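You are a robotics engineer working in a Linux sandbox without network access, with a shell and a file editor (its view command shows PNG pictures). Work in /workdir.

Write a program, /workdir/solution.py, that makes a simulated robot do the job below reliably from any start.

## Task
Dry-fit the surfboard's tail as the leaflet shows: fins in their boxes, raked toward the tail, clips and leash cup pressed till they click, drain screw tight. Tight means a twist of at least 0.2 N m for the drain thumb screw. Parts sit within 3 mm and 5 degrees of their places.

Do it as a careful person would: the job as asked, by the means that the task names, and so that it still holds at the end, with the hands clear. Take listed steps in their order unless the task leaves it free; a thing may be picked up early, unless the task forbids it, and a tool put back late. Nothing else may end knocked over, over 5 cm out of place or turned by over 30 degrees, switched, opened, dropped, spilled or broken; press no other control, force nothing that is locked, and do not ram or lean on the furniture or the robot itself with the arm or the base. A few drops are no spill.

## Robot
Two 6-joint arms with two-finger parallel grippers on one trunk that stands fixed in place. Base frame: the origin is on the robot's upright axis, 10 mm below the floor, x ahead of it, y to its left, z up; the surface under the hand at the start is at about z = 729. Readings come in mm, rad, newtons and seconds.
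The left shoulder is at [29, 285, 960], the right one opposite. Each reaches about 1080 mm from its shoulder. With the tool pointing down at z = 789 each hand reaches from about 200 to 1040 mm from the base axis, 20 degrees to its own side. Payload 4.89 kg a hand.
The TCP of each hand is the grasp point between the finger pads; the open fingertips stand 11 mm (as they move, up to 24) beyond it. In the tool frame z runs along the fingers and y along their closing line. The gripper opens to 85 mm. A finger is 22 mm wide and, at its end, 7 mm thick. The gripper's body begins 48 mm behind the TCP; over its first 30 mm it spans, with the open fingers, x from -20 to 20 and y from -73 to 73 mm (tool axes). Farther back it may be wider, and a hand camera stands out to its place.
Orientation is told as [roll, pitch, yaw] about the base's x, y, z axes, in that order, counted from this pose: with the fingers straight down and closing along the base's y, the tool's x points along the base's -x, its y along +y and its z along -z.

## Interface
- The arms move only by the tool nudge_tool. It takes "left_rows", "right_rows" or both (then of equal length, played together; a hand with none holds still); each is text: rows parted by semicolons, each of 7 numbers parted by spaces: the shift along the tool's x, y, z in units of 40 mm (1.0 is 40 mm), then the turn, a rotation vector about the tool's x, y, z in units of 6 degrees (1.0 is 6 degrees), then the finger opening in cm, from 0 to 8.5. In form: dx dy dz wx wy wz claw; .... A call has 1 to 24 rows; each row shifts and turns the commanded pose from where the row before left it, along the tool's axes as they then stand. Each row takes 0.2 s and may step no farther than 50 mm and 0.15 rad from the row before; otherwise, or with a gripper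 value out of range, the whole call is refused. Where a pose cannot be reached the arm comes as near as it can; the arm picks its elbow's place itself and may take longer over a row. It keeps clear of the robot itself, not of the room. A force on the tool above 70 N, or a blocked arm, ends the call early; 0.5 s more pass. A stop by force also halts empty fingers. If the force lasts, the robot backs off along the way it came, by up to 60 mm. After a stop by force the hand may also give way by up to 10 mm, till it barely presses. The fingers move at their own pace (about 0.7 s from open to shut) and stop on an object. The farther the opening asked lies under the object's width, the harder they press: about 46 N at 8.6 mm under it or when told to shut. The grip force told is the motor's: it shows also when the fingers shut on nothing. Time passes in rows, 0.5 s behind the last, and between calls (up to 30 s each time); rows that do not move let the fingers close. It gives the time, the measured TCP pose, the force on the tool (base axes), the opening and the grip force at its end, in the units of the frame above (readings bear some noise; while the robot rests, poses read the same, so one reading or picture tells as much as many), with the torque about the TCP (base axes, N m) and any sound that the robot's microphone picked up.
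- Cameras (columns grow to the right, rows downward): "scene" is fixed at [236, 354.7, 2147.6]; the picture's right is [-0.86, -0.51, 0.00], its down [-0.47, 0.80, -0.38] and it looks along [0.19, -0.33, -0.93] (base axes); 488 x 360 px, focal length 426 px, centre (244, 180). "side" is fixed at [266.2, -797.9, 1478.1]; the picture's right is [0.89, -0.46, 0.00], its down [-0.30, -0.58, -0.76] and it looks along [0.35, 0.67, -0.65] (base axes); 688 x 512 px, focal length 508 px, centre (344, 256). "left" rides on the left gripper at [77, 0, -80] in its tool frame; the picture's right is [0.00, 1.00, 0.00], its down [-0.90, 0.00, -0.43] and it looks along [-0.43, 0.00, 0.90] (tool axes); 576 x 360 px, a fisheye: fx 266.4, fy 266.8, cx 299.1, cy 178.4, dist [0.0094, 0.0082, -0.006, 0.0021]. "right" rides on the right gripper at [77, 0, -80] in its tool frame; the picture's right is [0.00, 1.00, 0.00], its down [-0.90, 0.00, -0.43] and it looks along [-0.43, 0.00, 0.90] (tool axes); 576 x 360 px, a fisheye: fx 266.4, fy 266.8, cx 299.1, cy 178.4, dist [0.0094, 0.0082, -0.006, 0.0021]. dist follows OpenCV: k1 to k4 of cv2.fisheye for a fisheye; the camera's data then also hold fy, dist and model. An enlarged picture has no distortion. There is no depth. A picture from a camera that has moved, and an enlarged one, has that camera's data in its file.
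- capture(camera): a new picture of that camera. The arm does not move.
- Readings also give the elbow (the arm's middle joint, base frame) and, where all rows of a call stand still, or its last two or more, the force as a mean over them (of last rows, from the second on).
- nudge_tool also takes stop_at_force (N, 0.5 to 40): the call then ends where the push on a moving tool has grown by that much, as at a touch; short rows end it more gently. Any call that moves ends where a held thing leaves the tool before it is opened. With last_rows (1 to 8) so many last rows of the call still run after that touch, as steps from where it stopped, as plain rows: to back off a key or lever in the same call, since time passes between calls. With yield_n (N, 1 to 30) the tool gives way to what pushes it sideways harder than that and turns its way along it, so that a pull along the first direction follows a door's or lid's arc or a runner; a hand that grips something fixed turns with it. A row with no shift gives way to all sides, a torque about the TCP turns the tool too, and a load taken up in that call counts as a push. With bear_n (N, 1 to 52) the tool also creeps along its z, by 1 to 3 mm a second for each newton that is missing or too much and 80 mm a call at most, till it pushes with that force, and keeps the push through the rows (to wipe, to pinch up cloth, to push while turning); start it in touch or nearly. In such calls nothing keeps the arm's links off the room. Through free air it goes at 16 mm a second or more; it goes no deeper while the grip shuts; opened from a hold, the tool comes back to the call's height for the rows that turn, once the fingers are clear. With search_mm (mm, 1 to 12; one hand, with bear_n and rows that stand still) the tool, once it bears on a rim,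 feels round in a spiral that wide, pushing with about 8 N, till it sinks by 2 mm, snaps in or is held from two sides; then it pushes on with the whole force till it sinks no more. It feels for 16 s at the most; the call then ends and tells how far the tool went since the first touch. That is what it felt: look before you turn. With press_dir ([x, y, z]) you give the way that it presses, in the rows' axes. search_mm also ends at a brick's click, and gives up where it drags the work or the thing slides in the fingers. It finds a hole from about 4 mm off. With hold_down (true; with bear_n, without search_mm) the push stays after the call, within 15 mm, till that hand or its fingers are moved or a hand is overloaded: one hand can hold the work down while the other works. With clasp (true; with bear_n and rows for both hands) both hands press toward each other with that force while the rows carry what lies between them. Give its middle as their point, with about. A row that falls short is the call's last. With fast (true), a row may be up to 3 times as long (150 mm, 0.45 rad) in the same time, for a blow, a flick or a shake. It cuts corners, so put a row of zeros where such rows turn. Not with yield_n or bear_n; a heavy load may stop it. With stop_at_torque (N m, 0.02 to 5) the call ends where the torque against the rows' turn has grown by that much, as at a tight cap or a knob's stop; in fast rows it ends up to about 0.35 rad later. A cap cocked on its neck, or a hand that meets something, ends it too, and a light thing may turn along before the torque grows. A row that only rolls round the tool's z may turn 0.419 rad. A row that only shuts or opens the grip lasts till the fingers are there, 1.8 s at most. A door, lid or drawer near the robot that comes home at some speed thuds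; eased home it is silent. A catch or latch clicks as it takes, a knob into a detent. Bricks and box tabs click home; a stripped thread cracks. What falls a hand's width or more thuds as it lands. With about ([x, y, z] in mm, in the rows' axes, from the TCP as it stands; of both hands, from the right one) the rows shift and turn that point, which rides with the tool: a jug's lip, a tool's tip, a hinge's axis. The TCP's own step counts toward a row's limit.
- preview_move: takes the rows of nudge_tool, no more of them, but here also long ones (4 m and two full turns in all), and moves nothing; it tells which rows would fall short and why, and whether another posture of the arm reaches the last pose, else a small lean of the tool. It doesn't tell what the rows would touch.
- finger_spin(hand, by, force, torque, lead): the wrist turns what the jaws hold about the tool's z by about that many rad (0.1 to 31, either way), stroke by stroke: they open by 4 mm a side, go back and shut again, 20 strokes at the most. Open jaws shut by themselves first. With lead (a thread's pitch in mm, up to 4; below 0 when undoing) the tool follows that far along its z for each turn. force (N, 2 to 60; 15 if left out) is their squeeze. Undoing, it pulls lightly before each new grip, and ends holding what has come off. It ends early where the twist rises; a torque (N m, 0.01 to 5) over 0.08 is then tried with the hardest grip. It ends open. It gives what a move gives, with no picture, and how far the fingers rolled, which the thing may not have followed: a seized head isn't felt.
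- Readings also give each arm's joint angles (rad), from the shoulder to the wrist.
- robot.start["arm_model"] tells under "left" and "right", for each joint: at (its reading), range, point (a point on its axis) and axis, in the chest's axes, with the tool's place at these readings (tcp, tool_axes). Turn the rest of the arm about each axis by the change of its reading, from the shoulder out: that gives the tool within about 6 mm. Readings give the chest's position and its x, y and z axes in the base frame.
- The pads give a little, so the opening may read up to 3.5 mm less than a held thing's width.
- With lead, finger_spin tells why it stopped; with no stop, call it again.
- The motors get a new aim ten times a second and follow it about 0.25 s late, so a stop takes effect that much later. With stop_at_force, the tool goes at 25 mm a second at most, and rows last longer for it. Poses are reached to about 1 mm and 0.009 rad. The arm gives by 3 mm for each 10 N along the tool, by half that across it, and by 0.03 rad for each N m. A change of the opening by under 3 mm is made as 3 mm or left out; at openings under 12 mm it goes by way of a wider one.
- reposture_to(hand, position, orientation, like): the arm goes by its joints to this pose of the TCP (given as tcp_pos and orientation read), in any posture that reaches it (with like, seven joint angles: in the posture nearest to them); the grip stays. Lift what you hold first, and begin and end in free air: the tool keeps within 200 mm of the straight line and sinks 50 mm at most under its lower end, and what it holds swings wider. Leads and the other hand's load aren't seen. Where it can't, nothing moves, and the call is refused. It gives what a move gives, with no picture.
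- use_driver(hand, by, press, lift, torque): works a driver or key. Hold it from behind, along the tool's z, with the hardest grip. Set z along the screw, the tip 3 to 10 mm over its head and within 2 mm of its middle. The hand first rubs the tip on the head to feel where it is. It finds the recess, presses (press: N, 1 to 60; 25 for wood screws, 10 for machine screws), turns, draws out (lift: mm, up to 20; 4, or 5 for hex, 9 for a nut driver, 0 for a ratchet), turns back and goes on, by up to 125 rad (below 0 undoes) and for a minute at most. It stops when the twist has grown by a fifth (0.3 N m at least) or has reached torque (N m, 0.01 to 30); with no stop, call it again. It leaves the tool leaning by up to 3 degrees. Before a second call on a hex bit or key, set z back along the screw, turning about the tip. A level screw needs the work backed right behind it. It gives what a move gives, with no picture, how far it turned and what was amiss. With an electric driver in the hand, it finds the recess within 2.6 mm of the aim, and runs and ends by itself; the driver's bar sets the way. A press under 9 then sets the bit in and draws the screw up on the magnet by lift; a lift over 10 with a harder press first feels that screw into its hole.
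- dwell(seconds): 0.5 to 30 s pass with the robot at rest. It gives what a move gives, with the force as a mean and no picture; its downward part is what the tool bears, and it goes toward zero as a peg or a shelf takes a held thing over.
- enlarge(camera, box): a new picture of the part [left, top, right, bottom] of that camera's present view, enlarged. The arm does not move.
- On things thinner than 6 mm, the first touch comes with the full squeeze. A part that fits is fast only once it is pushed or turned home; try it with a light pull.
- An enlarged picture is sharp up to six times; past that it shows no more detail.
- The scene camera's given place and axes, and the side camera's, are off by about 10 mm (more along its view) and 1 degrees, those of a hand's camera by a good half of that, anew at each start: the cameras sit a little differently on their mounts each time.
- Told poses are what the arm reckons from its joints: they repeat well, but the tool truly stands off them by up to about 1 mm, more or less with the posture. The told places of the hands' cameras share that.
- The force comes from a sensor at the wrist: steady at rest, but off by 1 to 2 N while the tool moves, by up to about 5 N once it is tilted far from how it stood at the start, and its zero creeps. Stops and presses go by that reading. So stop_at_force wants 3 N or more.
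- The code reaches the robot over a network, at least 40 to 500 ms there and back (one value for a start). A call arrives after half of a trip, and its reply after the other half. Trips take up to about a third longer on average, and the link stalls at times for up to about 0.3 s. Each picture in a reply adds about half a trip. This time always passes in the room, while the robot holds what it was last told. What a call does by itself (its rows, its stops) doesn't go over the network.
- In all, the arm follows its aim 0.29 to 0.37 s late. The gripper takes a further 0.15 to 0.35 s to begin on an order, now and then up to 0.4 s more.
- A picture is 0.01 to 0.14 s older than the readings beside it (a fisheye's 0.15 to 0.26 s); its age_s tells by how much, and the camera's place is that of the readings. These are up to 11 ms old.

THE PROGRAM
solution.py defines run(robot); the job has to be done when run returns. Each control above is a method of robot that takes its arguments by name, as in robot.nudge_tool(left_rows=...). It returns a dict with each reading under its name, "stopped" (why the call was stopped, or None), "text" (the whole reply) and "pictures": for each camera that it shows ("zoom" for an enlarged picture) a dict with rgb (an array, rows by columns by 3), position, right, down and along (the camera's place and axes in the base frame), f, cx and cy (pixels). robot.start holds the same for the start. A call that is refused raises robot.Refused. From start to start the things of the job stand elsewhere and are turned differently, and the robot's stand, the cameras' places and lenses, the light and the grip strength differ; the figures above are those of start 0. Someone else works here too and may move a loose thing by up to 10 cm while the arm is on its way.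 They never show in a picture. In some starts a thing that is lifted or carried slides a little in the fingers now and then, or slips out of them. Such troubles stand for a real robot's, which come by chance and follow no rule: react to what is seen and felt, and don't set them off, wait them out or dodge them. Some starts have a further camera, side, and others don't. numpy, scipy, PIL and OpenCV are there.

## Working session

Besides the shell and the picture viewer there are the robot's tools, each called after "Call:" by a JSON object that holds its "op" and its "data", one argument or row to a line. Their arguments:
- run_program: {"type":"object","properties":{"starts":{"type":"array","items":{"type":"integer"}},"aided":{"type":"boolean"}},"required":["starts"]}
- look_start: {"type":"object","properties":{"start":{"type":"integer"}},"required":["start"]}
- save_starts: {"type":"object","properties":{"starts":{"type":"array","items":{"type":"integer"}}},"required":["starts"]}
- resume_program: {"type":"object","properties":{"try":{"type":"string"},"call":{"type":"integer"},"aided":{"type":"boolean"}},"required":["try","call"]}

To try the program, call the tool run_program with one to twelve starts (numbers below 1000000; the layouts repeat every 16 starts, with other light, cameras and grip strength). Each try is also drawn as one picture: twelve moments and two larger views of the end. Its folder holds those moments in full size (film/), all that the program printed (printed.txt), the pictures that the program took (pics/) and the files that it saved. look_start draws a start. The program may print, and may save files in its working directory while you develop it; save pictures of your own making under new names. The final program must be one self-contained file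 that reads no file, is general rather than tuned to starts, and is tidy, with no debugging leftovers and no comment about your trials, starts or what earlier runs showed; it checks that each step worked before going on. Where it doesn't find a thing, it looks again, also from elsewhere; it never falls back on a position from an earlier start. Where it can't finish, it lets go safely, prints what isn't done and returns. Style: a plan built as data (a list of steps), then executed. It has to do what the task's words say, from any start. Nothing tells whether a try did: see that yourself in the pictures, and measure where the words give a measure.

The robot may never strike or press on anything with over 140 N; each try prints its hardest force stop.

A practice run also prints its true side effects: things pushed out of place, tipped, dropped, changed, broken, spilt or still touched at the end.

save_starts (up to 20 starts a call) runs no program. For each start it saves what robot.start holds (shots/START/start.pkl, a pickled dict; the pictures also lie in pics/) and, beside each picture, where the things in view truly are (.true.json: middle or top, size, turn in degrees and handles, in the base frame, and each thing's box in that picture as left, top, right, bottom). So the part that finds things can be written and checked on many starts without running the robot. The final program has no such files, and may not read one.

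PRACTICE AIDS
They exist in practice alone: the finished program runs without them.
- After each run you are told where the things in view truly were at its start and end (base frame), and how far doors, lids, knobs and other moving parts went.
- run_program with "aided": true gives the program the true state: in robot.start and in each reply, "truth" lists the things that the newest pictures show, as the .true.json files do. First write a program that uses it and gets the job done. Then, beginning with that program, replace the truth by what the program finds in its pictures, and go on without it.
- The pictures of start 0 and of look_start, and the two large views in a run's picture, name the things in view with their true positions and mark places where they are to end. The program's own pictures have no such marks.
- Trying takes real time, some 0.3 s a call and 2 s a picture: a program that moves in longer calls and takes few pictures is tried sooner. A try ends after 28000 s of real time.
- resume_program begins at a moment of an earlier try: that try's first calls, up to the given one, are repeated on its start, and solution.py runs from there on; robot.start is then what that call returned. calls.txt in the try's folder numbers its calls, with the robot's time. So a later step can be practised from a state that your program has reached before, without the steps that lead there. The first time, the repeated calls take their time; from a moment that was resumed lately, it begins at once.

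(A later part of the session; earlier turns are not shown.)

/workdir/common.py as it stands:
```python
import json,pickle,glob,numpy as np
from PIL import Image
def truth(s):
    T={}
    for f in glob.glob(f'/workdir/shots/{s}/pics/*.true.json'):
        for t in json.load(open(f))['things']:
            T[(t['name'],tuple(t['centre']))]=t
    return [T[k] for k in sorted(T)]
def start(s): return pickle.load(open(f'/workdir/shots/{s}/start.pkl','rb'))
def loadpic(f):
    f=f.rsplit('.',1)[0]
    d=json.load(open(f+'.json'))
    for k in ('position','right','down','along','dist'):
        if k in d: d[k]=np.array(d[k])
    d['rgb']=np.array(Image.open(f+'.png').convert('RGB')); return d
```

```bash
cd /workdir && cat src/d_arm.py src/e_bench.py src/f_job.py
```

```text
# -------------------------------------------------------------------- arms

TIP = 24.0                      # how far the nearly shut fingertips stand beyond the TCP
HAND_MARGINS = np.array([0.7] * 4 + [2.0] * 6 + [5.0] * 2)      # room that each of the hand's blocks needs


def hand_blocks(opening):
    """The gripper as blocks (low corner, high corner) in the tool's frame; the two pads come first."""
    half = opening / 2
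    tip = TIP - 56.9 + np.sqrt(57.15 ** 2 - (half - 5.5) ** 2)
    finger = [((-11, half, tip - 37), (11, half + 7, tip)),
              ((-8, half, tip - 39), (8, half + 13.5, tip - 6)),
              ((-19, half / 2, tip - 54), (19, half + 33, tip - 37)),
              ((-20, 0, tip - 69), (20, min(half + 44, 73), tip - 54))]
    other = [((a[0], -b[1], a[2]), (b[0], -a[1], b[2])) for a, b in finger]
    body = [((-20, -67, -78), (20, 67, -45)), ((-42, -42, -140), (42, 42, -72)),
            ((-60, -25, -135), (60, 25, -98)), ((52, -26, -120), (104, 26, -70))]
    return np.array([block for pair in zip(finger, other) for block in pair] + body, float)


class Arm:
    """One arm: its reach, its readings and its moves."""

    def __init__(self, robot, hand):
        self.robot, self.hand = robot, hand
        self.reply = robot.start
        self.aim = self.pose
        self.opening = min(self.width, 85.0)
        self.part = self.grasp = None           # what it holds, and the tool's pose in that part's frame
        self.clicked = False
        self.mount = np.eye(4)
        self.first_shot = self.develop(robot.start["pictures"][hand])
        self.camera = inv(self.pose) @ self.first_shot.told
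        model = robot.start["arm_model"][hand]
        point, axis = np.array(model["point"]), np.array(model["axis"])
        self.base = point[0] + robot.start["chest position"]
        self.span = sum(np.linalg.norm(np.cross(point[j] - point[i], axis[1])) for i, j in ((1, 3), (3, 4)))
        self.offset = (point[5] - point[0]) @ axis[1]
        self.wrist = abs((point[6] - point[5]) @ axis[5])
        self.length = abs((model["tcp"] - point[5]) @ axis[6])

    def read(self, name):
        return self.reply[f"{self.hand}_{name}"]

    @property
    def pose(self):
        turn = Rotation.from_euler("xyz", self.read("orientation")).as_rotvec()
        return pose(self.read("tcp_pos"), turn) @ DOWN

    @property
    def width(self):
        return self.read("width")

    @property
    def held(self):
        """The pose of the part in the hand."""
        return self.pose @ inv(self.grasp)

    def wrist_points(self, T):
        """The three wrist joints' places with the tool at T, from the hand inward."""
        outer = T[:3, 3] - self.length * T[:3, 2]
        x, y, _ = outer - self.base
        bearing = np.arctan2(y, x) - np.arcsin(np.clip(self.offset / np.hypot(x, y), -1, 1))
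        across = np.array([-np.sin(bearing), np.cos(bearing), 0.0])
        middle = outer - self.wrist * unit(np.cross(T[:3, 2], across))
        return np.array([outer, middle, middle - self.offset * across])

    def slack(self, T):
        """How far the arm is from being fully stretched, folded or twisted with the tool at T."""
        way = self.wrist_points(T)[2] - self.base
        stretch, twist = np.linalg.norm(way), split(T)[5] - np.arctan2(way[1], way[0])
        return min(self.span - stretch, stretch - 230.0, 300 * (2.85 - abs(twist)))

    def drawn_in(self, T, slack):
        """The pose T, brought toward the arm's base as far as is needed to reach it."""
        inward = shift(*unit((self.base - T[:3, 3]) * (1, 1, 0)) * 4)
        while self.slack(T) < slack and self.slack(inward @ T) > self.slack(T):
            T = inward @ T
        return T

    def call(self, control, **arguments):
        self.reply = getattr(self.robot, control)(**arguments)
        self.clicked |= any(sound in str(self.reply.get("heard")) for sound in ("snap", "click"))
        return self.reply

    def play(self, poses, **options):
        """Run the tool through the poses.  Returns why it stopped early, or None."""
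        for first in range(0, len(poses), 24):
            rows, aim = [], self.aim
            for T in poses[first:first + 24]:
                step, aim = inv(aim) @ T, T
                numbers = np.r_[step[:3, 3] / 40, np.degrees(turn_of(step)) / 6, self.opening / 10]
                rows.append(" ".join(f"{v:.6f}" for v in numbers))
            reply = self.call("nudge_tool", **{f"{self.hand}_rows": "; ".join(rows)}, **options)
            trouble = reply["stopped"] or next((key for key in reply if "out of reach" in key), None)
            distance, angle = gap(self.pose, aim)
            self.aim = self.pose if trouble or distance > 1.5 or angle > 0.016 else aim
            if trouble:
                return trouble
        return None

    def move(self, *targets, step=40.0, rest=0):
        """Move through free air; anything that stops the arm is a setback."""
        poses = []
        for A, B in zip((self.aim,) + targets, targets):
            poses += between(A, B, step)
        if min(map(self.slack, poses)) < 0:
            raise Setback(f"the {self.hand} arm cannot reach that far")
        trouble = self.play(poses + poses[-1:] * rest)
        if not trouble and gap(self.aim, poses[-1])[0] > 0.1:
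            trouble = self.play(between(self.aim, poses[-1], 10) + poses[-1:])
        if trouble:
            raise Setback(f"the {self.hand} arm was held up: {trouble}")

    def feel(self, *targets, force=6.0):
        """Move slowly; returns whether something was touched on the way."""
        poses = [T for A, B in zip((self.aim,) + targets, targets) for T in between(A, B, 3.0, 0.02)]
        return bool(self.play(poses, stop_at_force=force))

    def settle(self, target, points, tolerance):
        """Stand at target so that points on the tool are within tolerance of their places, seen from above.

        The joints ignore very small changes, so each new try starts with a step away.
        """
        self.move(target, step=20)
        aim = target
        for attempt in range(10):
            miss = (apply(self.pose, points) - apply(target, points)) * (1, 1, 0)
            if np.linalg.norm(miss, axis=1).max() < tolerance * (1 + attempt / 8):
                break
            aim = shift(*-miss.mean(0) / (attempt + 2)) @ aim
            self.move(shift(2.5, 2.5, 3) @ aim @ pose(turn=(0.012, 0.012, 0.02)), aim)

    def grip(self, opening):
        self.opening = float(np.clip(opening, 0, 85))
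        self.play([self.aim] * 2)


    def develop(self, picture, screen=()):
        fingers = [(self.pose, low - 1.5, high + 1.5) for low, high in hand_blocks(self.width)[:9]]
        return Shot(picture, self.mount, fingers, screen)

    def shoot(self, points=None, screen=()):
        """An enlarged picture of the points, or of all that lies clear of the fingers."""
        wide = self.first_shot
        low, high = np.array([wide.centre[0] - 145, 0]), np.array([wide.centre[0] + 145, 290])
        if points is not None:
            pixels = wide.lens(apply(inv(self.pose @ self.camera @ self.mount), points))
            low, high = np.clip([pixels.min(0) - 14, pixels.max(0) + 14], 0, wide.size)
        side = int(np.clip(max(high - low), 96, min(wide.size)))
        left, top = (int(v) for v in np.clip((low + high - side) / 2, 0, wide.size - side))
        reply = self.robot.enlarge(camera=self.hand, box=[left, top, left + side, top + side])
        return self.develop(reply["pictures"]["zoom"], screen)

    def viewpoint(self, point, distance, yaw=0.0, slant=(0.0, 0.0)):
        """A tool pose whose camera looks down at the point, more aslant where the arm is too short."""
        away = unit((point - self.base) * (1, 1, 0))
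        for lean in np.arange(0, 2.0, 0.05):
            ray = unit(np.r_[slant, -1.0] + lean * away)
            T = pose(turn=swing(-UP, ray)) @ tool((0, 0, 0), yaw, 0.3)
            T[:3, 3] = point - distance * max(1.0, lean) * ray - (T @ self.camera)[:3, 3]
            if self.slack(T) > 15:
                break
        return T


# --------------------------------------------------------------- the bench

@dataclass(eq=False)
class Part:
    kind: Kind
    pose: np.ndarray                # where it was last seen at rest
    score: float = 1.0              # how well it was seen
    place: str = None               # where on the board it has been fitted


class Bench:
    """What is known of the things on the table."""

    def __init__(self, board, scale):
        self.board, self.scale = board, scale
        self.table = board[2, 3] - BOARD_HEIGHT * scale
        self.kit = make_kit(scale)
        self.parts = []
        self.racked = {y: Part(self.kit[name], None) for y, name in RACK_SLOTS.items()}
        x, y, z = lattice((-190, -250, -30), (400, 250, 0), 10).T
        hull = np.c_[x, y * np.interp(x, *BOARD_OUTLINE.T) / 250, z][(z == 0) | (abs(y) == 250) | (x == -190)]
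        self.furniture = {"board": apply(board, hull * scale)}

    def cloud(self, without=None):
        """Points on everything that the arms have to keep clear of."""
        return np.vstack([*self.furniture.values()]
                         + [apply(part.pose, part.kind.points) for part in self.parts if part is not without])

    def loose(self, name=None):
        return [part for part in self.parts if not part.place and name in (None, part.kind.name)]

    def missing(self):
        """The kinds of which some part has not been seen well."""
        return [name for name, count in STOCK.items()
                if sum(part.kind.name == name and part.score > 0 for part in self.parts) < count]

    def enter(self, part):
        """Note a part that has been seen, in place of worse sightings that cannot be true as well."""
        inner = np.array([(part.kind.low + 2, part.kind.high - 2)])
        rivals = [other for other in self.parts if other not in self.racked.values()
                  and distances(apply(inv(part.pose) @ other.pose, other.kind.points), inner)[0] < 0]
        if any(other.place or other.score >= part.score for other in rivals):
            return
        self.parts = [other for other in self.parts if other not in rivals] + [part]
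        if sum(other.kind is part.kind for other in self.parts) > STOCK[part.kind.name]:
            self.parts.remove(min(self.loose(part.kind.name), key=lambda other: other.score))

    def take_stock(self, shot, centre):
        """Note the things around centre that stand as they came, on the table or in the rail."""
        for name, kind in self.kit.items():
            if kind.blade is None and (self.loose(name) or name in self.missing()):
                foot = centre + RAIL_FEET.get(name, 0) * self.scale * UP
                for T, share in kind.spot(shot, foot, 230, STOCK[name] + 2):
                    if share > 0.5:
                        self.enter(Part(kind, T, share))
        self.fill_rack()

    def fill_rack(self):
        """Put the fins that have not been taken yet where the rack now stands."""
        for rack, (y, fin) in itertools.product(self.loose("rack"), self.racked.items()):
            fin.pose = rack.pose @ shift(0, y * self.scale, rack.kind.high[2] - fin.kind.depth)
            self.parts += [fin] * (fin not in self.parts)

    def room(self, arm, T, opening, cloud, load=None):
        """The room to spare around an arm with its tool at T, and around its load (kind, grasp)."""
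        blocks = hand_blocks(opening)
        lowest = apply(T, corners(blocks))[:, 2].min()
        near = cloud[(cloud[:, 2] > lowest - 30) & (abs(cloud - T[:3, 3]).max(1) < 220)]
        wrist = arm.wrist_points(T)
        links = np.vstack([wrist, np.linspace(wrist[2], arm.base, 12)[1:6]])
        high = cloud[cloud[:, 2] > links[:, 2].min() - 110]
        room = [*(distances(apply(inv(T), near), blocks) - HAND_MARGINS), lowest - self.table,
                np.linalg.norm(high[:, None] - links, axis=2).min(initial=1e3) - 80, links[:, 2].min() - self.table - 80]
        if load:
            kind, held = load[0], T @ inv(load[1])
            lowest = apply(held, kind.points)[:, 2].min()
            near = cloud[cloud[:, 2] > lowest - 30]
            room += [*distances(apply(inv(held), near), np.array([(kind.low, kind.high)])), lowest - self.table]
        return min(room)

    def seat(self, kind, place):
        """The pose of the opening that takes a part, and the edges by which it is seen."""
        x, y, size = np.multiply({**POCKETS, **HOLES}[place], self.scale)
        mouth = self.board @ shift(x, y)
        host = next((part for part in self.parts if part.place == place and part.kind.name in HOSTS), None)
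        if kind.name in HOSTS:
            pocket = rectangle(size + 0.85, 30 * self.scale + 0.85, 1, corner=3.5)
            return mouth, pocket if place in POCKETS else circle(size + 0.55, 1)
        ahead = size / 2 - SOCKET * self.scale if kind.name == "clip" else 0.0
        edges = moved(shift(-ahead, 0, -host.kind.high[2]), host.kind.marks)
        mouth = mouth @ shift(ahead, 0, host.kind.high[2] - host.kind.depth)
        return mouth, edges[abs(edges[:, 0]) < 9] if kind.name == "clip" else edges


# ----------------------------------------------------------------- the job

BOARD_VIEWS = (     # camera distance, yaw and slant for calibrating a hand's camera
    (330, 0.0, (0, 0)), (280, -1.57, (0, 0.4)), (260, 1.2, (0.2, 0.2)),
    (260, 0.0, (0.6, 0)), (220, -1.3, (0.5, 0)), (260, -1.57, (0, -0.5)),
)


def hold_at(x, z, pitch, turn=0.0, roll=0.0):
    """A grasp with the fingertips at x, z in the part's frame; without turn the camera is on its +x side."""
    return tool((0, 0, 0), turn) @ DOWN @ tool((x, 0, z), np.pi, pitch, roll) @ shift(z=-TIP)


class Job:
    def __init__(self, robot):
        self.robot = robot
        self.arms = [Arm(robot, hand) for hand in HANDS]
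        self.fitter, self.helper = self.arms
        self.bench = None

    def other(self, arm):
        return self.helper if arm is self.fitter else self.fitter

    # ---- getting about

    def park(self, arm):
        place = tool((400, 680 * SIDE[arm.hand], 1120))
        if gap(arm.aim, place)[0] > 50:
            self.travel(arm, place, alone=False)

    def travel(self, arm, target, alone=True):
        """Go to target over the lowest way that is free; alone, the other arm first gets out of the way."""
        if alone:
            self.park(self.other(arm))
        if self.bench is None:
            return arm.move(target, rest=1)
        cloud, load = self.bench.cloud(arm.part), arm.part and (arm.part.kind, arm.grasp)
        ends = arm.aim, target
        for height in np.arange(min(T[2, 3] for T in ends), self.bench.table + 560, 20):
            over = [arm.drawn_in(shift(z=max(0, height - T[2, 3])) @ T, 3) for T in ends]
            way = [arm.drawn_in(T, 3) for T in over[:1] + between(*over, 38)]
            if all(self.bench.room(arm, T, arm.width, cloud, load) > 18 for T in way):
                break
        arm.move(*way, target, rest=1)

    # ---- looking

    def calibrate(self):
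        """Find the board, the kit's scale and where the hands' cameras truly sit."""
        board, _ = sight_board(self.fitter.first_shot, upright((700, 250, 800), 0), 1.0)
        first = board = upright(board[:3, 3], yaw_of(board))
        scale = start = 1.0
        for arm, views, spread in ((self.fitter, BOARD_VIEWS, (30, 30, 30, 0.003, 0.003, 0.05, 0.05)),
                                   (self.helper, BOARD_VIEWS[:3], (0.7, 0.7, 0.7, 0.002, 0.002, 0.002, 0.0005))):
            sights = []
            for view in views:
                self.travel(arm, arm.viewpoint(board[:3, 3], *view))
                shot = arm.shoot()
                seen, share = sight_board(shot, board, scale)
                if share > 0.7:
                    sights.append((shot, seen))
                    arm.mount, board, scale = solve_mount(sights, first, start, spread)
            if len(sights) < 2:
                raise Setback("the board was not found")
            self.bench = self.bench or Bench(board, scale)
            first, start = board, scale

    def look_at(self, arm, part):
        """Measure a resting part from where the arm is; returns whether it is there."""
        kind, cloud = part.kind, apply(part.pose, part.kind.points)
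        shot = arm.shoot(corners([(cloud.min(0) - 10, cloud.max(0) + 10)]))
        T, share = kind.measure(shot, part.pose, upright(cloud.mean(0), 0), LEVEL, (6, 3, 1.5, 0.8))
        if share > 0.6:
            part.pose = T
        return share > 0.6

    def look_in_hand(self, arm):
        kind, held = arm.part.kind, arm.pose @ inv(arm.grasp)
        shot = arm.shoot(apply(held, kind.points))
        T, share = kind.measure(shot, held, arm.pose @ shift(z=TIP - 5), (1.5, 1, 0.7, 0.01, 0.03, 0.02), (2.5, 1.2, 0.6))
        arm.grasp = inv(T) @ arm.pose
        return share

    def look_at_seat(self, arm, mouth, edges):
        shot = arm.shoot(apply(mouth, edges[:, :3] + 4 * edges[:, 6:9]))
        kind = arm.part.kind
        load = [(arm.pose @ inv(arm.grasp), solid.low - 1, solid.high + 1) for solid in kind.solids]
        return refine(shot, edges, mouth, (2, 2, 0.4, 0.002, 0.002, 0.005), (2.5, 1.2, 0.6), load)
```

```bash
cd /workdir && cat harness.py mk.sh exp.py dev.py t_stock.py
```

```text
# ======== development harness (not part of the final program)
import pickle, time, traceback, base64, zlib
np.set_printoptions(precision=2, suppress=True, linewidth=200)
LOG = open('log.txt', 'w'); REC = []; CALL = [0]
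def note(*a):
    print(CALL[0], *a, file=LOG, flush=True)
def six(T): return '[%s | %s]' % (' '.join('%.2f' % v for v in T[:3, 3]), ' '.join('%.0f' % v for v in 1000 * turn_of(T)))
KNOWN = ('t', 'stopped', 'text', 'pictures', 'chest position', 'chest axes', 'truth')
class Spy:
    def __init__(self, robot): self._r = robot; self.start = robot.start; self.Refused = robot.Refused
    def __getattr__(self, name):
        def call(**k):
            r = getattr(self._r, name)(**k); CALL[0] += 1
            if name in ('enlarge', 'capture'):
                for p in r['pictures'].values(): p['call'] = CALL[0]
                return r
            h = k.get('hand') or ('left' if 'left_rows' in k or name == 'dwell' else 'right')
            extra = {a: b for a, b in r.items() if a not in KNOWN and not a.startswith(('left_', 'right_', 'stopped')) and 'joints allow' not in a}
            opts = {a: b for a, b in k.items() if not a.endswith('rows')}
            if h + '_tcp_pos' in r:
                note('   .', name[:5], h[0], 't=%.0f' % r['t'], opts or '', np.array(r[h + '_tcp_pos']), 'F', np.array(r[h + '_contact_force']), 'w', r[h + '_width'], r['stopped'] or '', extra or '')
            else: note('   .', name, r['text'][:300])
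            return r
        return call
_init = Shot.__init__
def _shot(self, picture, *a, **k):
    _init(self, picture, *a, **k); self.call = picture.get('call', 0)
Shot.__init__ = _shot
_refine = refine
def refine(shot, edges, guess, spread, reaches=(3.0, 1.5, 0.8)):
    T, q = _refine(shot, edges, guess, spread, reaches)
    who = [f.name for f in traceback.extract_stack()[-5:-1]]
    REC.append(dict(call=shot.call, eye=shot.eye, vis=shot.shows(apply(guess, edges[:, :3])), edges=edges.astype(np.float32), guess=guess, spread=spread, reaches=reaches, T=T, q=q, who=who))
    if 'spot' not in who and 'sight_board' not in who: note('  fit', who[-2] if who[-1] == 'measure' else who[-1], '%.2f' % q, six(inv(guess) @ T))
    return T, q
def dump():
    pickle.dump(REC, open('rec.pkl', 'wb'))

import sys, types, copy
def _module(): sys.modules[Shot.__module__] = types.SimpleNamespace(**globals())
Shot.__getstate__ = lambda self: {k: v for k, v in self.__dict__.items() if k != 'image'}
Spy.__reduce__ = lambda self: (list, ())
CK = {}
def checkpoint(J, label=''):
    _module(); CK[CALL[0]] = zlib.compress(pickle.dumps((J, label))); note('CHECKPOINT', label)
    pickle.dump(CK, open('ck.pkl', 'wb'))
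def restore(robot):
    _module(); J, label = pickle.loads(zlib.decompress(base64.b85decode(RESUME)))
    J.robot = robot
    for a in J.arms: a.robot = robot
    return J, label
RESUME = None
cd /workdir; cat src/*.py harness.py ${1:-exp.py} > solution.py
if [ -n "$2" ]; then python3 -c "
import pickle,base64
print('RESUME =',repr(base64.b85encode(pickle.load(open('runs/$2/ck.pkl','rb'))[$3])))" >> solution.py; fi
python3 -m py_compile solution.py

def pick(J, arm, part, G):
    k = part.kind; w = 2 * k.high[1]
    arm.opening = w + 8
    J.travel(arm, shift(z=60) @ part.pose @ G)
    J.look_at(arm, part)
    T = part.pose @ G
    arm.move(shift(z=18) @ T); arm.feel(T); arm.grip(0)
    arm.part, arm.grasp = part, inv(part.pose) @ arm.pose
    arm.move(shift(z=50) @ T, step=15)

def aim(J, arm, place, aside):
    k = arm.part.kind
    mouth, edges = J.bench.seat(k, place)
    J.travel(arm, mouth @ shift(*aside) @ arm.grasp)
    J.look_in_hand(arm)
    return J.look_at_seat(arm, mouth, edges)[0]

def attempt(arm, mouth, off, depth=6):
    T = mouth @ off @ arm.grasp
    arm.settle(shift(z=3) @ T, apply(inv(arm.grasp), (0, 0, 0)), 0.15)
    p0 = inv(mouth) @ arm.pose @ inv(arm.grasp)
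    arm.feel(shift(z=-3 - depth) @ arm.aim, force=5)
    p = inv(mouth) @ arm.pose @ inv(arm.grasp)
    note('TRY', six(p0), '->', six(p), arm.force)
    return p

def finish(J, arm, mouth, place, opening, n):
    part = arm.part; k = part.kind
    arm.grip(2 * k.high[1] + 8); arm.part = None
    part.pose = mouth @ shift(z=-k.depth); part.place = place
    top = mouth @ hold_at(0, k.high[2] - k.depth, 0)
    arm.move(shift(z=35) @ arm.aim); arm.shoot(apply(mouth, k.points)); arm.opening = opening
    arm.move(shift(z=22) @ top, rest=3); arm.feel(shift(z=-5) @ top, force=4)
    note('TOUCH', six(inv(top) @ arm.pose))
    arm.play([arm.aim] * 8, bear_n=n); note('PRESS', six(inv(top) @ arm.pose))
    arm.move(shift(z=35) @ top); arm.shoot(apply(mouth, k.points))

def run(robot):
    try:
        J, _ = restore(Spy(robot)); b = J.bench; L = J.fitter; s = b.scale
        def P(n, x, y, yaw, z=0):
            b.parts.append(Part(b.kit[n], upright((x, y, b.table + z * s), np.radians(yaw)))); return b.parts[-1]
        box = P('short box', 582, -120, 76); collar = P('collar', 534, -110, 130); cup = P('cup', 515, -2.7, 160)
        screw = P('screw', 454.5, -188, 90, 7.5); clip = P('clip', 445, -244, 81, 9.5)
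        b.furniture['rack'] = lattice((530, -560, b.table), (800, -330, b.table + 190), 15)
        note('BOX'); pick(J, L, box, hold_at(0, 14 * s, 0))
        m = aim(J, L, 'rear left', (0, 48, 20))
        attempt(L, m, shift(), 12)
        finish(J, L, m, 'rear left', 12, 15)
        checkpoint(J)
        note('CLIP'); pick(J, L, clip, hold_at(0, 15 * s, 0))
        m = aim(J, L, 'rear left', (0, 0, 55))
        for o in ((0, 0), (.6, 0), (-.6, 0), (0, .6), (0, -.6), (1.2, 0), (-1.2, 0), (0, 1.2), (0, -1.2), (2, 1.5)):
            attempt(L, m, shift(*o), 4); L.move(shift(z=m[2, 3] + 2 - (L.pose @ inv(L.grasp))[2, 3]) @ L.aim)
        L.play([L.aim] * 3, bear_n=10, search_mm=4); note('SEARCH', six(inv(m) @ L.pose @ inv(L.grasp))); J.look_in_hand(L)
        finish(J, L, m, 'rear left', 0, 50)
        checkpoint(J)
        note('COLLAR'); pick(J, L, collar, hold_at(0, 14 * s, 0))
        m = aim(J, L, 'drain', (0, 0, 55))
        for o in ((0, 0), (.6, 0), (-.6, 0), (0, .6), (0, -.6), (1.2, 0), (-1.2, 0), (0, 1.2), (0, -1.2), (2, 1.5)):
            attempt(L, m, shift(*o)); L.move(shift(z=m[2, 3] + 2 - (L.pose @ inv(L.grasp))[2, 3]) @ L.aim)
        L.play([L.aim] * 3, bear_n=12, search_mm=4); note('SEARCH', six(inv(m) @ L.pose @ inv(L.grasp))); J.look_in_hand(L)
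        finish(J, L, m, 'drain', 12, 15)
        checkpoint(J)
        note('SCREW'); pick(J, L, screw, hold_at(0, 15 * s, 0))
        m = aim(J, L, 'drain', (0, 0, 55))
        for o in ((0, 0), (.6, 0), (-.6, 0), (0, .6), (0, -.6), (1.5, 0), (0, 0)):
            attempt(L, m, shift(*o)); L.move(shift(z=m[2, 3] + 2 - (L.pose @ inv(L.grasp))[2, 3]) @ L.aim)
        L.feel(shift(z=-12) @ L.aim, force=5)
        for i in range(3):
            r = L.call('finger_spin', hand='left', by=20, force=25, torque=0.3, lead=1.5); note(r['text'][-700:]); note('SPIN', six(inv(m) @ L.pose @ inv(L.grasp)))
            L.shoot(apply(m, screw.kind.points))
            if r['stopped']: break
        L.aim = L.pose; L.opening = 40; L.part = None; screw.pose = m; L.move(shift(z=40) @ L.aim); L.shoot(apply(m, screw.kind.points))
    except Exception: traceback.print_exc()
    dump()
import glob
exec(''.join(open(f).read() for f in sorted(glob.glob('/workdir/src/*.py'))))
from common import *
np.set_printoptions(precision=2,suppress=True,linewidth=200)
def mkshot(f,mount,camera,w=85):
    p=loadpic(f); sh=Shot(p,mount); H=sh.told@inv(camera)
    return Shot(p,mount,[(H,lo-1.5,hi+1.5) for lo,hi in hand_blocks(w)[:9]])
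def grid(ims,cols,out):
    h=max(i.shape[0] for i in ims);w=max(i.shape[1] for i in ims);cols=min(cols,len(ims))
    M=np.zeros((h*-(-len(ims)//cols),w*cols,3),np.uint8)
    for k,i in enumerate(ims): M[k//cols*h:k//cols*h+i.shape[0],k%cols*w:k%cols*w+i.shape[1]]=np.clip(i,0,255)
    Image.fromarray(M).save(out)
def plane(sh,T,xs,ys,step,tick=20):
    x,y=np.meshgrid(np.arange(*xs,step),np.arange(*ys,step)); px=sh.pixels(apply(T,np.stack([x,y,0*x],-1)))
    im=(sh.sample(px)*sh.within(px)[...,None]).astype(np.uint8).copy()
    for a in range(-1000,1000,tick):
        for b in range(-1000,1000,tick):
            if xs[0]<=a<xs[1] and ys[0]<=b<ys[1]: cv2.circle(im,(int((a-xs[0])/step),int((b-ys[0])/step)),3 if a%100==0 and b%100==0 else 1,(255,0,255),-1)
    return im
def draw(im,sh,pts,col=(255,0,255),r=1):
    for p in sh.pixels(pts):
        if abs(p).max()<5000: cv2.circle(im,tuple(int(v) for v in np.round(p*16)),16*r,col,-1,cv2.LINE_AA,4)
NAME={'short box':'short fin box','medium box':'medium fin box','long box':'long fin box','collar':'drain collar','clip':'lock clip','small fin':'small side fin','large fin':'large side fin','keel':'keel fin'}
def true_bench(st):
    d=start(st); sh=Shot(d['pictures']['left'],np.eye(4)); B=find_board(sh,np.array([700,250,800.]))
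    B,q=refine(sh,board_edges(1),B,[10,10,10,.03,.03,.03],(8,4,2,1)); tr=truth(st)
    t=[t for t in tr if t['name']=='long fin box'][0]; sc=t['size'][0]/166
    p=sh.eye[:3,3]+(B[:3,3]-sh.eye[:3,3])*sc; p[2]=t['foot_top_z'][0]+80*sc
    b=Bench(upright(p,yaw_of(B)),sc)
    for n,tn in NAME.items():
        for t in tr:
            if t['name']==tn: k=b.kit[n]; b.parts.append(Part(k,upright(t['centre'],np.radians(t['yaw']))@shift(*-k.middle)))
    class Rb: start=d
    return b,{h:Arm(Rb,h) for h in HANDS}
exec(open('/workdir/dev.py').read())
import time
A=pickle.load(open('sv.pkl','rb'))
for st,D in A.items():
    b=Bench(D['board'],D['scale']); t0=time.time()
    for a in D['sv']:
        sh=mkshot(*a); sh.screen=b.furniture['board']; ray=(sh.told@inv(a[2]))[:3,:3]@[-.3,0,.954]; c=sh.eye[:3,3]+ray*(b.table-sh.eye[2,3])/ray[2]
        b.take_stock(sh,c)
    o=[]
    for p in sorted(b.parts,key=lambda p:p.kind.name):
        n=p.kind.name
        e=min(np.linalg.norm(apply(p.pose,p.kind.middle)-t['centre']) for t in truth(st) if t['name']==NAME[n]) if n in NAME else 0
        o.append(f'{n[:7]} {p.score:.2f}/{e:.0f}')
    print(st,round(time.time()-t0),b.missing(),', '.join(o))
```

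View /workdir/start0/pics/000_side.png

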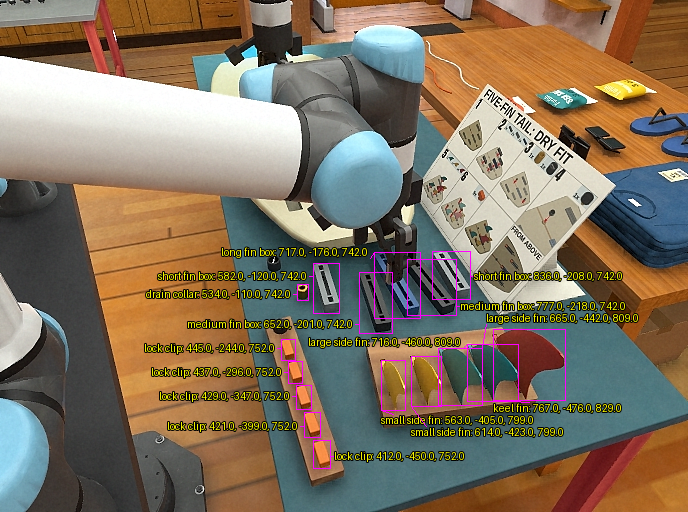

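```bash
cd /workdir && git add src harness.py mk.sh exp.py dev.py common.py t_*.py && git commit -qm "exploration state" ; cat common.py mont.py; ls runs; ls runs/*015*; cat runs/*015*/log.txt | head -120; python3 -c "
import pickle
A=pickle.load(open('sv.pkl','rb'))
for k,D in A.items(): print(k,[a[0] for a in D['sv']])"
```

```text
import json,pickle,glob,numpy as np
from PIL import Image
def truth(s):
    T={}
    for f in glob.glob(f'/workdir/shots/{s}/pics/*.true.json'):
        for t in json.load(open(f))['things']:
            T[(t['name'],tuple(t['centre']))]=t
    return [T[k] for k in sorted(T)]
def start(s): return pickle.load(open(f'/workdir/shots/{s}/start.pkl','rb'))
def loadpic(f):
    f=f.rsplit('.',1)[0]
    d=json.load(open(f+'.json'))
    for k in ('position','right','down','along','dist'):
        if k in d: d[k]=np.array(d[k])
    d['rgb']=np.array(Image.open(f+'.png').convert('RGB')); return d
import sys
from PIL import Image, ImageDraw
def mont(files,out,cols=3,rot=0,scale=1.0):
    ims=[Image.open(f).convert('RGB') for f in files]
    if rot: ims=[i.rotate(rot,expand=True) for i in ims]
    if scale!=1: ims=[i.resize((int(i.width*scale),int(i.height*scale)),Image.LANCZOS) for i in ims]
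    w=max(i.width for i in ims);h=max(i.height for i in ims)
    cols=min(cols,len(ims))
    M=Image.new('RGB',(w*cols,h*((len(ims)+cols-1)//cols)))
    for k,(i,f) in enumerate(zip(ims,files)):
        ImageDraw.Draw(i).text((3,3),'/'.join(f.split('/')[-3::2]),fill=(255,0,255))
        M.paste(i,((k%cols)*w,(k//cols)*h))
    M.save(out)
if __name__=='__main__':
    mont(sys.argv[5:],sys.argv[1],int(sys.argv[2]),int(sys.argv[3]),float(sys.argv[4]))
002_start0
003_start0
005_start0
006_start0
007_start0
008_start0
009_start0
010_start0
010_start15
011_start0
011_start13
011_start15
011_start2
011_start3
011_start6
012_start0
013_start0
014_start0
015_start0
calls.txt
ck.pkl
film
film.png
log.txt
pics
printed.txt
rec.pkl
solution.py
0 BOX
1    . nudge r t=59  [ 411.2 -646.5 1113.5] F [0.1 0.1 0. ] w 85.1  
2    . nudge r t=60  [ 400.8 -680.  1120.8] F [0.  0.2 0. ] w 85.1  
3    . nudge l t=67  [ 581.7 -120.6  826.9] F [0.6 0.9 0.5] w 39.1  
4    . nudge l t=68  [ 582.1 -120.3  827.2] F [0.6 1.  0.7] w 39.1  
5   fit look_at 0.83 [-0.19 0.38 0.38 | -3 1 -10]
6    . nudge l t=70  [ 581.7 -120.   785.5] F [0.8 0.1 0.6] w 39.1  
7    . nudge l t=72 {'stop_at_force': 6.0} [ 581.6 -119.9  767.6] F [0.4 0.2 0.8] w 39.1  
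8    . nudge l t=74  [ 581.6 -119.9  767.6] F [0.3 0.1 0.9] w 31.2  
9    . nudge l t=75  [ 581.5 -119.7  817.7] F [ 0.6  0.1 -0.4] w 31.2  
10    . nudge l t=78  [564.3 133.  871.8] F [ 0.6  0.  -0.3] w 31.2  
11   fit look_in_hand 0.86 [0.14 0.04 -0.39 | -1 2 3]
12   fit look_at_seat 1.00 [-0.51 -0.76 0.51 | -1 -0 1]
13    . nudge l t=80  [611.8 122.7 855.1] F [ 0.2  0.1 -0.1] w 31.2  
14    . nudge l t=82 {'stop_at_force': 5} [611.9 122.6 840. ] F [ 0.   0.3 -0.5] w 31.2  
14 TRY [-0.05 0.02 3.90 | -1 -5 -4] -> [-0.16 -0.10 -11.20 | -1 -5 -4] [ 0.   0.3 -0.5]
15    . nudge l t=84  [611.9 122.6 840. ] F [0.2 0.2 0.2] w 39.9  
16    . nudge l t=85  [611.8 122.8 875.4] F [ 0.2 -0.5  0.3] w 39.9  
18    . nudge l t=86  [612.4 123.4 859.5] F [0.6 0.1 0.5] w 12.2  
19    . nudge l t=89 {'stop_at_force': 4} [612.4 123.1 840.5] F [1.1 0.2 1.5] w 12.2 stopped in row 9 (left hand): the force on the tool changed by as much as was asked; the commanded pose now lies on the row's line, as far along as the tool got 
19 TOUCH [-0.26 0.30 -3.84 | -2 2 3]
20    . nudge l t=91 {'bear_n': 15} [612.8 123.  840.3] F [-1.9  1.8 14.4] w 12.5  
20 PRESS [-0.28 0.71 -3.64 | -2 2 3]
21    . nudge l t=92  [611.8 124.5 865.6] F [ 0.3 -0.3  0.4] w 12.2  
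22 CHECKPOINT 
22 CLIP
23    . nudge l t=97  [ 444.  -244.8  838.6] F [ 1.3 -0.1  0.4] w 25.1  
24   fit look_at 1.00 [-0.58 0.21 -0.41 | 1 -0 -3]
25    . nudge l t=98  [ 443.5 -243.7  796.4] F [ 0.2 -0.3  0.7] w 25.1  
26    . nudge l t=100 {'stop_at_force': 6.0} [ 442.9 -244.3  778.1] F [0.8 0.1 0.8] w 25.1  
27    . nudge l t=102  [ 442.9 -244.3  778.1] F [ 0.5 -0.3  1. ] w 16.7  
28    . nudge l t=104  [ 444.5 -243.3  828.4] F [0.5 0.  0. ] w 16.7  
29    . nudge l t=108  [619.6 171.1 907.4] F [ 0.4 -0.3  0.2] w 16.7  
30   fit look_in_hand 1.00 [-0.84 -1.47 -0.12 | -1 36 -6]
31   fit look_at_seat 1.00 [-2.15 -0.32 0.27 | 0 0 -0]
32    . nudge l t=110  [621.8 169.6 855.1] F [0.7 0.  0.6] w 16.7  
33    . nudge l t=111  [621.3 170.3 855.1] F [ 0.7 -0.5  0.3] w 16.7  
34    . nudge l t=112  [621.  169.2 855.4] F [0.5 0.2 0.5] w 16.7  
35    . nudge l t=113  [621.3 169.7 855.4] F [ 1.  -0.5  0.3] w 16.7  
36    . nudge l t=115 {'stop_at_force': 5} [621.5 170.3 848.5] F [0.7 0.  0.6] w 16.7  
36 TRY [-0.05 -0.19 2.80 | -0 2 -2] -> [0.57 -0.27 -4.10 | -0 2 -2] [0.7 0.  0.6]
37    . nudge l t=116  [621.3 170.1 854.3] F [0.8 0.  0. ] w 16.7  
38    . nudge l t=117  [621.4 170.2 855.3] F [ 0.7 -0.2  0.2] w 16.7  
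39    . nudge l t=118  [621.3 171.1 855.2] F [ 0.7 -0.1  0.5] w 16.7  
40    . nudge l t=119  [621.7 170.2 855.1] F [ 0.4 -0.2  0.4] w 16.7  
41    . nudge l t=120  [622.  170.8 855.6] F [1.  0.2 0.2] w 16.7  
42    . nudge l t=122  [621.7 170.5 855.2] F [1. 0. 0.] w 16.7  
43    . nudge l t=123  [621.6 170.4 855.1] F [0.5 0.  0. ] w 16.7  
44    . nudge l t=124  [621.5 170.9 855.4] F [ 0.7 -0.1  0.6] w 16.7  
45    . nudge l t=125  [620.9 170.8 855.5] F [ 0.5 -0.5  0.1] w 16.7  
46    . nudge l t=127  [621.5 170.7 855.6] F [ 0.5 -0.3  0.6] w 16.7  
47    . nudge l t=128  [621.5 170.1 855.1] F [ 0.8 -0.3  0.5] w 16.7  
48    . nudge l t=129 {'stop_at_force': 5} [621.6 170.4 848.4] F [1.3 0.1 0.3] w 16.7  
48 TRY [0.50 -0.23 2.49 | 2 -1 -2] -> [0.81 -0.27 -4.21 | 2 -1 -2] [1.3 0.1 0.3]
49    . nudge l t=130  [621.4 170.1 854.6] F [ 0.6 -0.4  0. ] w 16.7  
50    . nudge l t=131  [622.1 169.2 855.6] F [ 0.4 -0.2  0.2] w 16.7  
51    . nudge l t=133  [621.4 169.9 855.6] F [ 0.2 -0.8  0.1] w 16.7  
52    . nudge l t=134  [621.1 169.5 855.1] F [ 0.2 -0.8  0.4] w 16.7  
53    . nudge l t=135  [620.8 169.3 855.1] F [ 0.6 -0.7  0.6] w 16.3  
54    . nudge l t=137 {'stop_at_force': 5} [621.4 170.  848.2] F [0.  2.4 0.2] w 16.3  
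54 TRY [-0.54 0.18 2.50 | -1 2 -2] -> [0.37 -0.32 -4.41 | -2 -1 -2] [0.  2.4 0.2]
55    . nudge l t=138  [621.2 170.  854.5] F [ 0.8  2.2 -0.6] w 16.3  
56    . nudge l t=139  [620.5 170.  855.4] F [ 1.7  2.1 -0.8] w 16.3  
57    . nudge l t=140  [619.9 169.3 855.9] F [ 0.5 -0.4  0. ] w 16.3  
58    . nudge l t=141  [620.6 169.3 855.5] F [ 0.7 -0.3  0.1] w 16.3  
59    . nudge l t=142  [620.7 169.4 856. ] F [ 0.7 -0.3 -0.1] w 16.3  
60    . nudge l t=144  [620.7 170.2 856. ] F [ 1.  -0.3  0.6] w 16.3  
61    . nudge l t=145  [620.6 170.  856. ] F [ 0.5 -0.3  0.3] w 16.3  
62    . nudge l t=146  [620.2 170.  855.5] F [ 0.9 -0.5  0. ] w 16.3  
63    . nudge l t=147  [620.  170.  855.4] F [ 0.6 -0.4  0.5] w 16.3  
64    . nudge l t=149  [620.5 169.1 855.4] F [ 1.2 -0.5  0.4] w 16.3  
65    . nudge l t=150  [620.8 169.3 855.5] F [ 0.2 -0.1  0.4] w 16.3  
66    . nudge l t=151  [620.2 170.  855.3] F [ 0.6 -0.5  0.6] w 16.3  
67    . nudge l t=152 {'stop_at_force': 5} [620.5 170.2 848.8] F [ 0.8 -0.2  0.6] w 16.3  
67 TRY [0.07 0.86 2.70 | -2 1 -1] -> [0.31 0.61 -3.80 | -2 1 -1] [ 0.8 -0.2  0.6]
68    . nudge l t=154  [620.8 170.2 854.5] F [0.3 0.4 0.6] w 16.3  
69    . nudge l t=154  [621.2 169.1 855.8] F [0.4 0.1 0.4] w 16.3  
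70    . nudge l t=156  [621.7 169.5 855.9] F [ 1.1 -0.5  0.5] w 16.3  
71    . nudge l t=157 {'stop_at_force': 5} [621.9 169.5 854.5] F [ 0.9 -0.9  0.5] w 16.3 stopped in row 3 (left hand): the force on the tool changed by as much as was asked; the commanded pose now lies on the row's line, as far along as the tool got 
71 TRY [0.03 -0.55 3.29 | 2 -3 2] -> [0.07 -0.75 1.89 | 2 -3 2] [ 0.9 -0.9  0.5]
72    . nudge l t=158  [622.  169.5 854.8] F [ 0.5 -0.6  0.6] w 16.3  
73    . nudge l t=159  [621.3 170.5 855.9] F [ 0.8 -0.3  0.1] w 16.3  
74    . nudge l t=160  [621.  171.5 855.9] F [ 0.6 -0.5  0.4] w 16.3  
75    . nudge l t=162  [621.4 171.4 855.8] F [ 0.9 -0.3  0.4] w 16.3  
76    . nudge l t=163  [621.3 171.3 855.6] F [ 1.2 -0.3  0.3] w 16.3  
77    . nudge l t=164  [621.2 171.1 855.7] F [ 0.8 -0.4  0.4] w 16.3  
78    . nudge l t=165  [621.1 171.  856.2] F [ 0.8 -0.2  0.4] w 16.3  
79    . nudge l t=167 {'stop_at_force': 5} [621.1 170.8 848.6] F [0.4 0.  0.5] w 16.3  
79 TRY [1.31 0.18 3.59 | -2 -1 1] -> [1.10 0.14 -4.01 | -2 -1 -1] [0.4 0.  0.5]
80    . nudge l t=168  [621.  170.8 854.7] F [ 0.1 -0.3  0. ] w 16.3  
81    . nudge l t=169  [621.1 168.8 855.7] F [ 0.2  0.3 -0.5] w 16.3  
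82    . nudge l t=170  [620.6 168.5 856. ] F [0.9 1.1 1.1] w 16.3  
83    . nudge l t=171  [620.6 169.1 856. ] F [ 0.7 -0.4  0.6] w 16.3  
84    . nudge l t=172  [620.3 168.3 856.2] F [ 0.5 -0.2  0.2] w 16.3  
85    . nudge l t=174  [620.5 168.3 856.2] F [ 0.6 -0.4  0.1] w 16.3  
86    . nudge l t=175  [621.  168.9 856. ] F [ 0.8 -0.5  0.4] w 16.3  
87    . nudge l t=176  [620.8 168.5 856.4] F [ 1.1 -0.5  0.2] w 16.3  
88    . nudge l t=178 {'stop_at_force': 5} [621.4 169.7 854.2] F [ 1.3  2.9 -0.6] w 16.3 stopped in row 3 (left hand): the force on the tool changed by as much as was asked; the commanded pose now lies on the row's line, as far along as the tool got 
88 TRY [-1.32 -0.02 3.80 | -2 2 3] -> [0.09 -0.38 1.60 | -2 -1 3] [ 1.3  2.9 -0.6]
89    . nudge l t=179  [621.4 169.6 854.5] F [ 1.4  3.9 -0.3] w 16.3  
90    . nudge l t=180  [620.3 170.3 856.6] F [ 3.   3.7 -0.1] w 16.3  
91    . nudge l t=181  [620.  168.7 856.8] F [ 0.3 -0.8  0.3] w 16.3  
92    . nudge l t=182  [619.3 170.2 855.3] F [ 0.8 -0.6  1.4] w 16.3  
93    . nudge l t=183  [619.5 170.  855.1] F [1.4 0.2 0.7] w 16.3  
94    . nudge l t=185  [619.8 170.1 854.9] F [ 0.9 -0.8  0.5] w 16.3  
95    . nudge l t=186  [619.8 170.7 854.8] F [ 0.4 -0.4  1.5] w 16.3  
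96    . nudge l t=187  [619.6 170.5 855.4] F [ 0.5 -0.3  0.2] w 16.3  
97    . nudge l t=188  [619.8 170.6 855. ] F [ 0.7 -0.1  0. ] w 16.3  
98    . nudge l t=190  [620.1 170.4 855.5] F [ 0.7 -0.1  0.3] w 16.3  
99    . nudge l t=191  [619.8 170.3 855.1] F [ 0.6 -0.2  0.5] w 16.3  
100    . nudge l t=192  [620.3 170.7 855.1] F [ 0.8 -0.5  0.4] w 16.3  
101    . nudge l t=194 {'stop_at_force': 5} [620.8 170.5 848.4] F [ 2.4 -1.1  0. ] w 16.3  
101 TRY [0.65 1.06 2.50 | 2 4 2] -> [0.55 0.45 -4.20 | -0 4 5] [ 2.4 -1.1  0. ]
102    . nudge l t=195  [620.3 170.3 854.3] F [ 2.2 -0.6 -0.3] w 16.3  
103    . nudge l t=196  [621.8 169.7 855.2] F [ 0.2 -0.1  0.1] w 16.3  
104    . nudge l t=197  [622.1 169.4 855.5] F [ 0.6 -0.1  0.3] w 16.3  
105    . nudge l t=198 {'stop_at_force': 5} [622.  169.4 854.7] F [ 1.  -0.5  0.1] w 16.3 stopped in row 3 (left hand): the force on the tool changed by as much as was asked; the commanded pose now lies on the row's line, as far along as the tool got 
105 TRY [0.09 -1.08 2.89 | -2 -5 -0] -> [0.07 -0.98 2.09 | -2 -5 -0] [ 1.  -0.5  0.1]
106    . nudge l t=199  [622.1 169.5 855. ] F [ 0.7 -0.7 -0.1] w 16.3  
107    . nudge l t=200  [620.3 172.4 855.9] F [ 0.6 -0.3  0.2] w 16.3  
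0 ['runs/011_start0/pics/019_zoom.png', 'runs/011_start0/pics/030_zoom.png', 'runs/011_start0/pics/033_zoom.png', 'runs/011_start0/pics/035_zoom.png', 'runs/011_start0/pics/038_zoom.png']
2 ['runs/011_start2/pics/019_zoom.png', 'runs/011_start2/pics/032_zoom.png', 'runs/011_start2/pics/034_zoom.png', 'runs/011_start2/pics/036_zoom.png', 'runs/011_start2/pics/039_zoom.png']
3 ['runs/011_start3/pics/019_zoom.png', 'runs/011_start3/pics/032_zoom.png', 'runs/011_start3/pics/035_zoom.png', 'runs/011_start3/pics/037_zoom.png', 'runs/011_start3/pics/040_zoom.png']
6 ['runs/011_start6/pics/019_zoom.png', 'runs/011_start6/pics/030_zoom.png', 'runs/011_start6/pics/033_zoom.png', 'runs/011_start6/pics/035_zoom.png', 'runs/011_start6/pics/038_zoom.png']
13 ['runs/011_start13/pics/019_zoom.png', 'runs/011_start13/pics/030_zoom.png', 'runs/011_start13/pics/033_zoom.png', 'runs/011_start13/pics/035_zoom.png', 'runs/011_start13/pics/038_zoom.png']
15 ['runs/011_start15/pics/019_zoom.png', 'runs/011_start15/pics/031_zoom.png', 'runs/011_start15/pics/034_zoom.png', 'runs/011_start15/pics/036_zoom.png', 'runs/011_start15/pics/038_zoom.png']bash: git: command not found
```

```bash
cd /workdir && mkdir -p bak && cp -r src bak/src_0 && python3 mont.py v/m.png 3 0 0.6 runs/011_start0/pics/03{0,3}_zoom.png runs/011_start2/pics/03{2,4}_zoom.png runs/011_start6/pics/03{0,3}_zoom.png && python3 -c "
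from PIL import Image; print(Image.open('/workdir/v/m.png').size)"
```

```text
(1035, 690)
```

View /workdir/v/m.png

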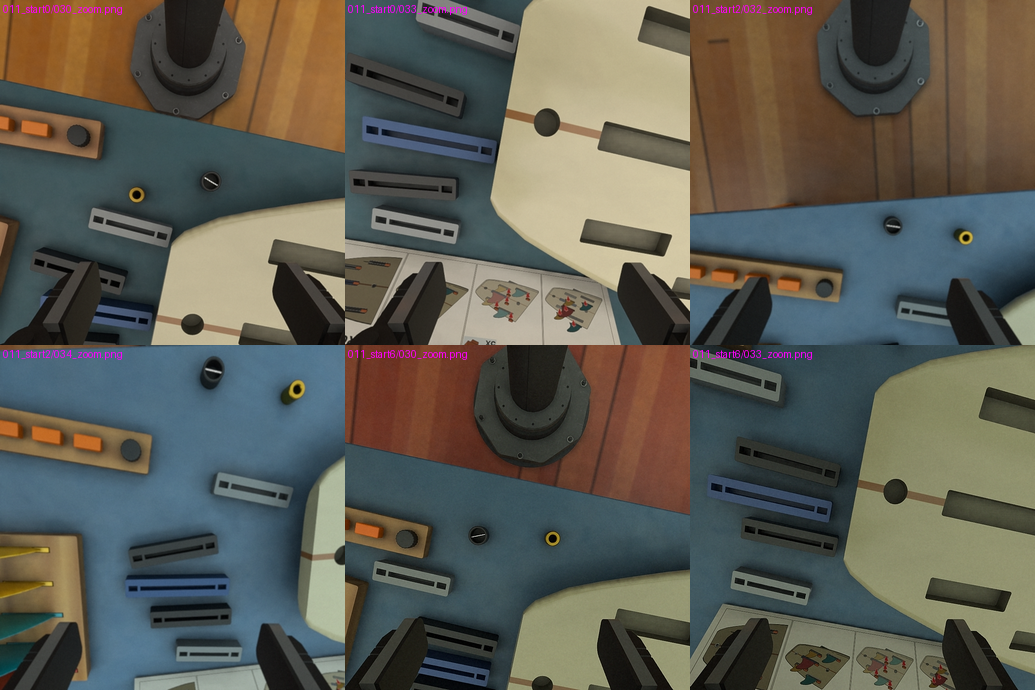

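```bash
cd /workdir && python3 mont.py v/m.png 3 0 0.7 runs/011_start0/pics/03{5,8}_zoom.png runs/011_start2/pics/03{6,9}_zoom.png runs/011_start6/pics/03{5,8}_zoom.png
```

```text
(no output)
```

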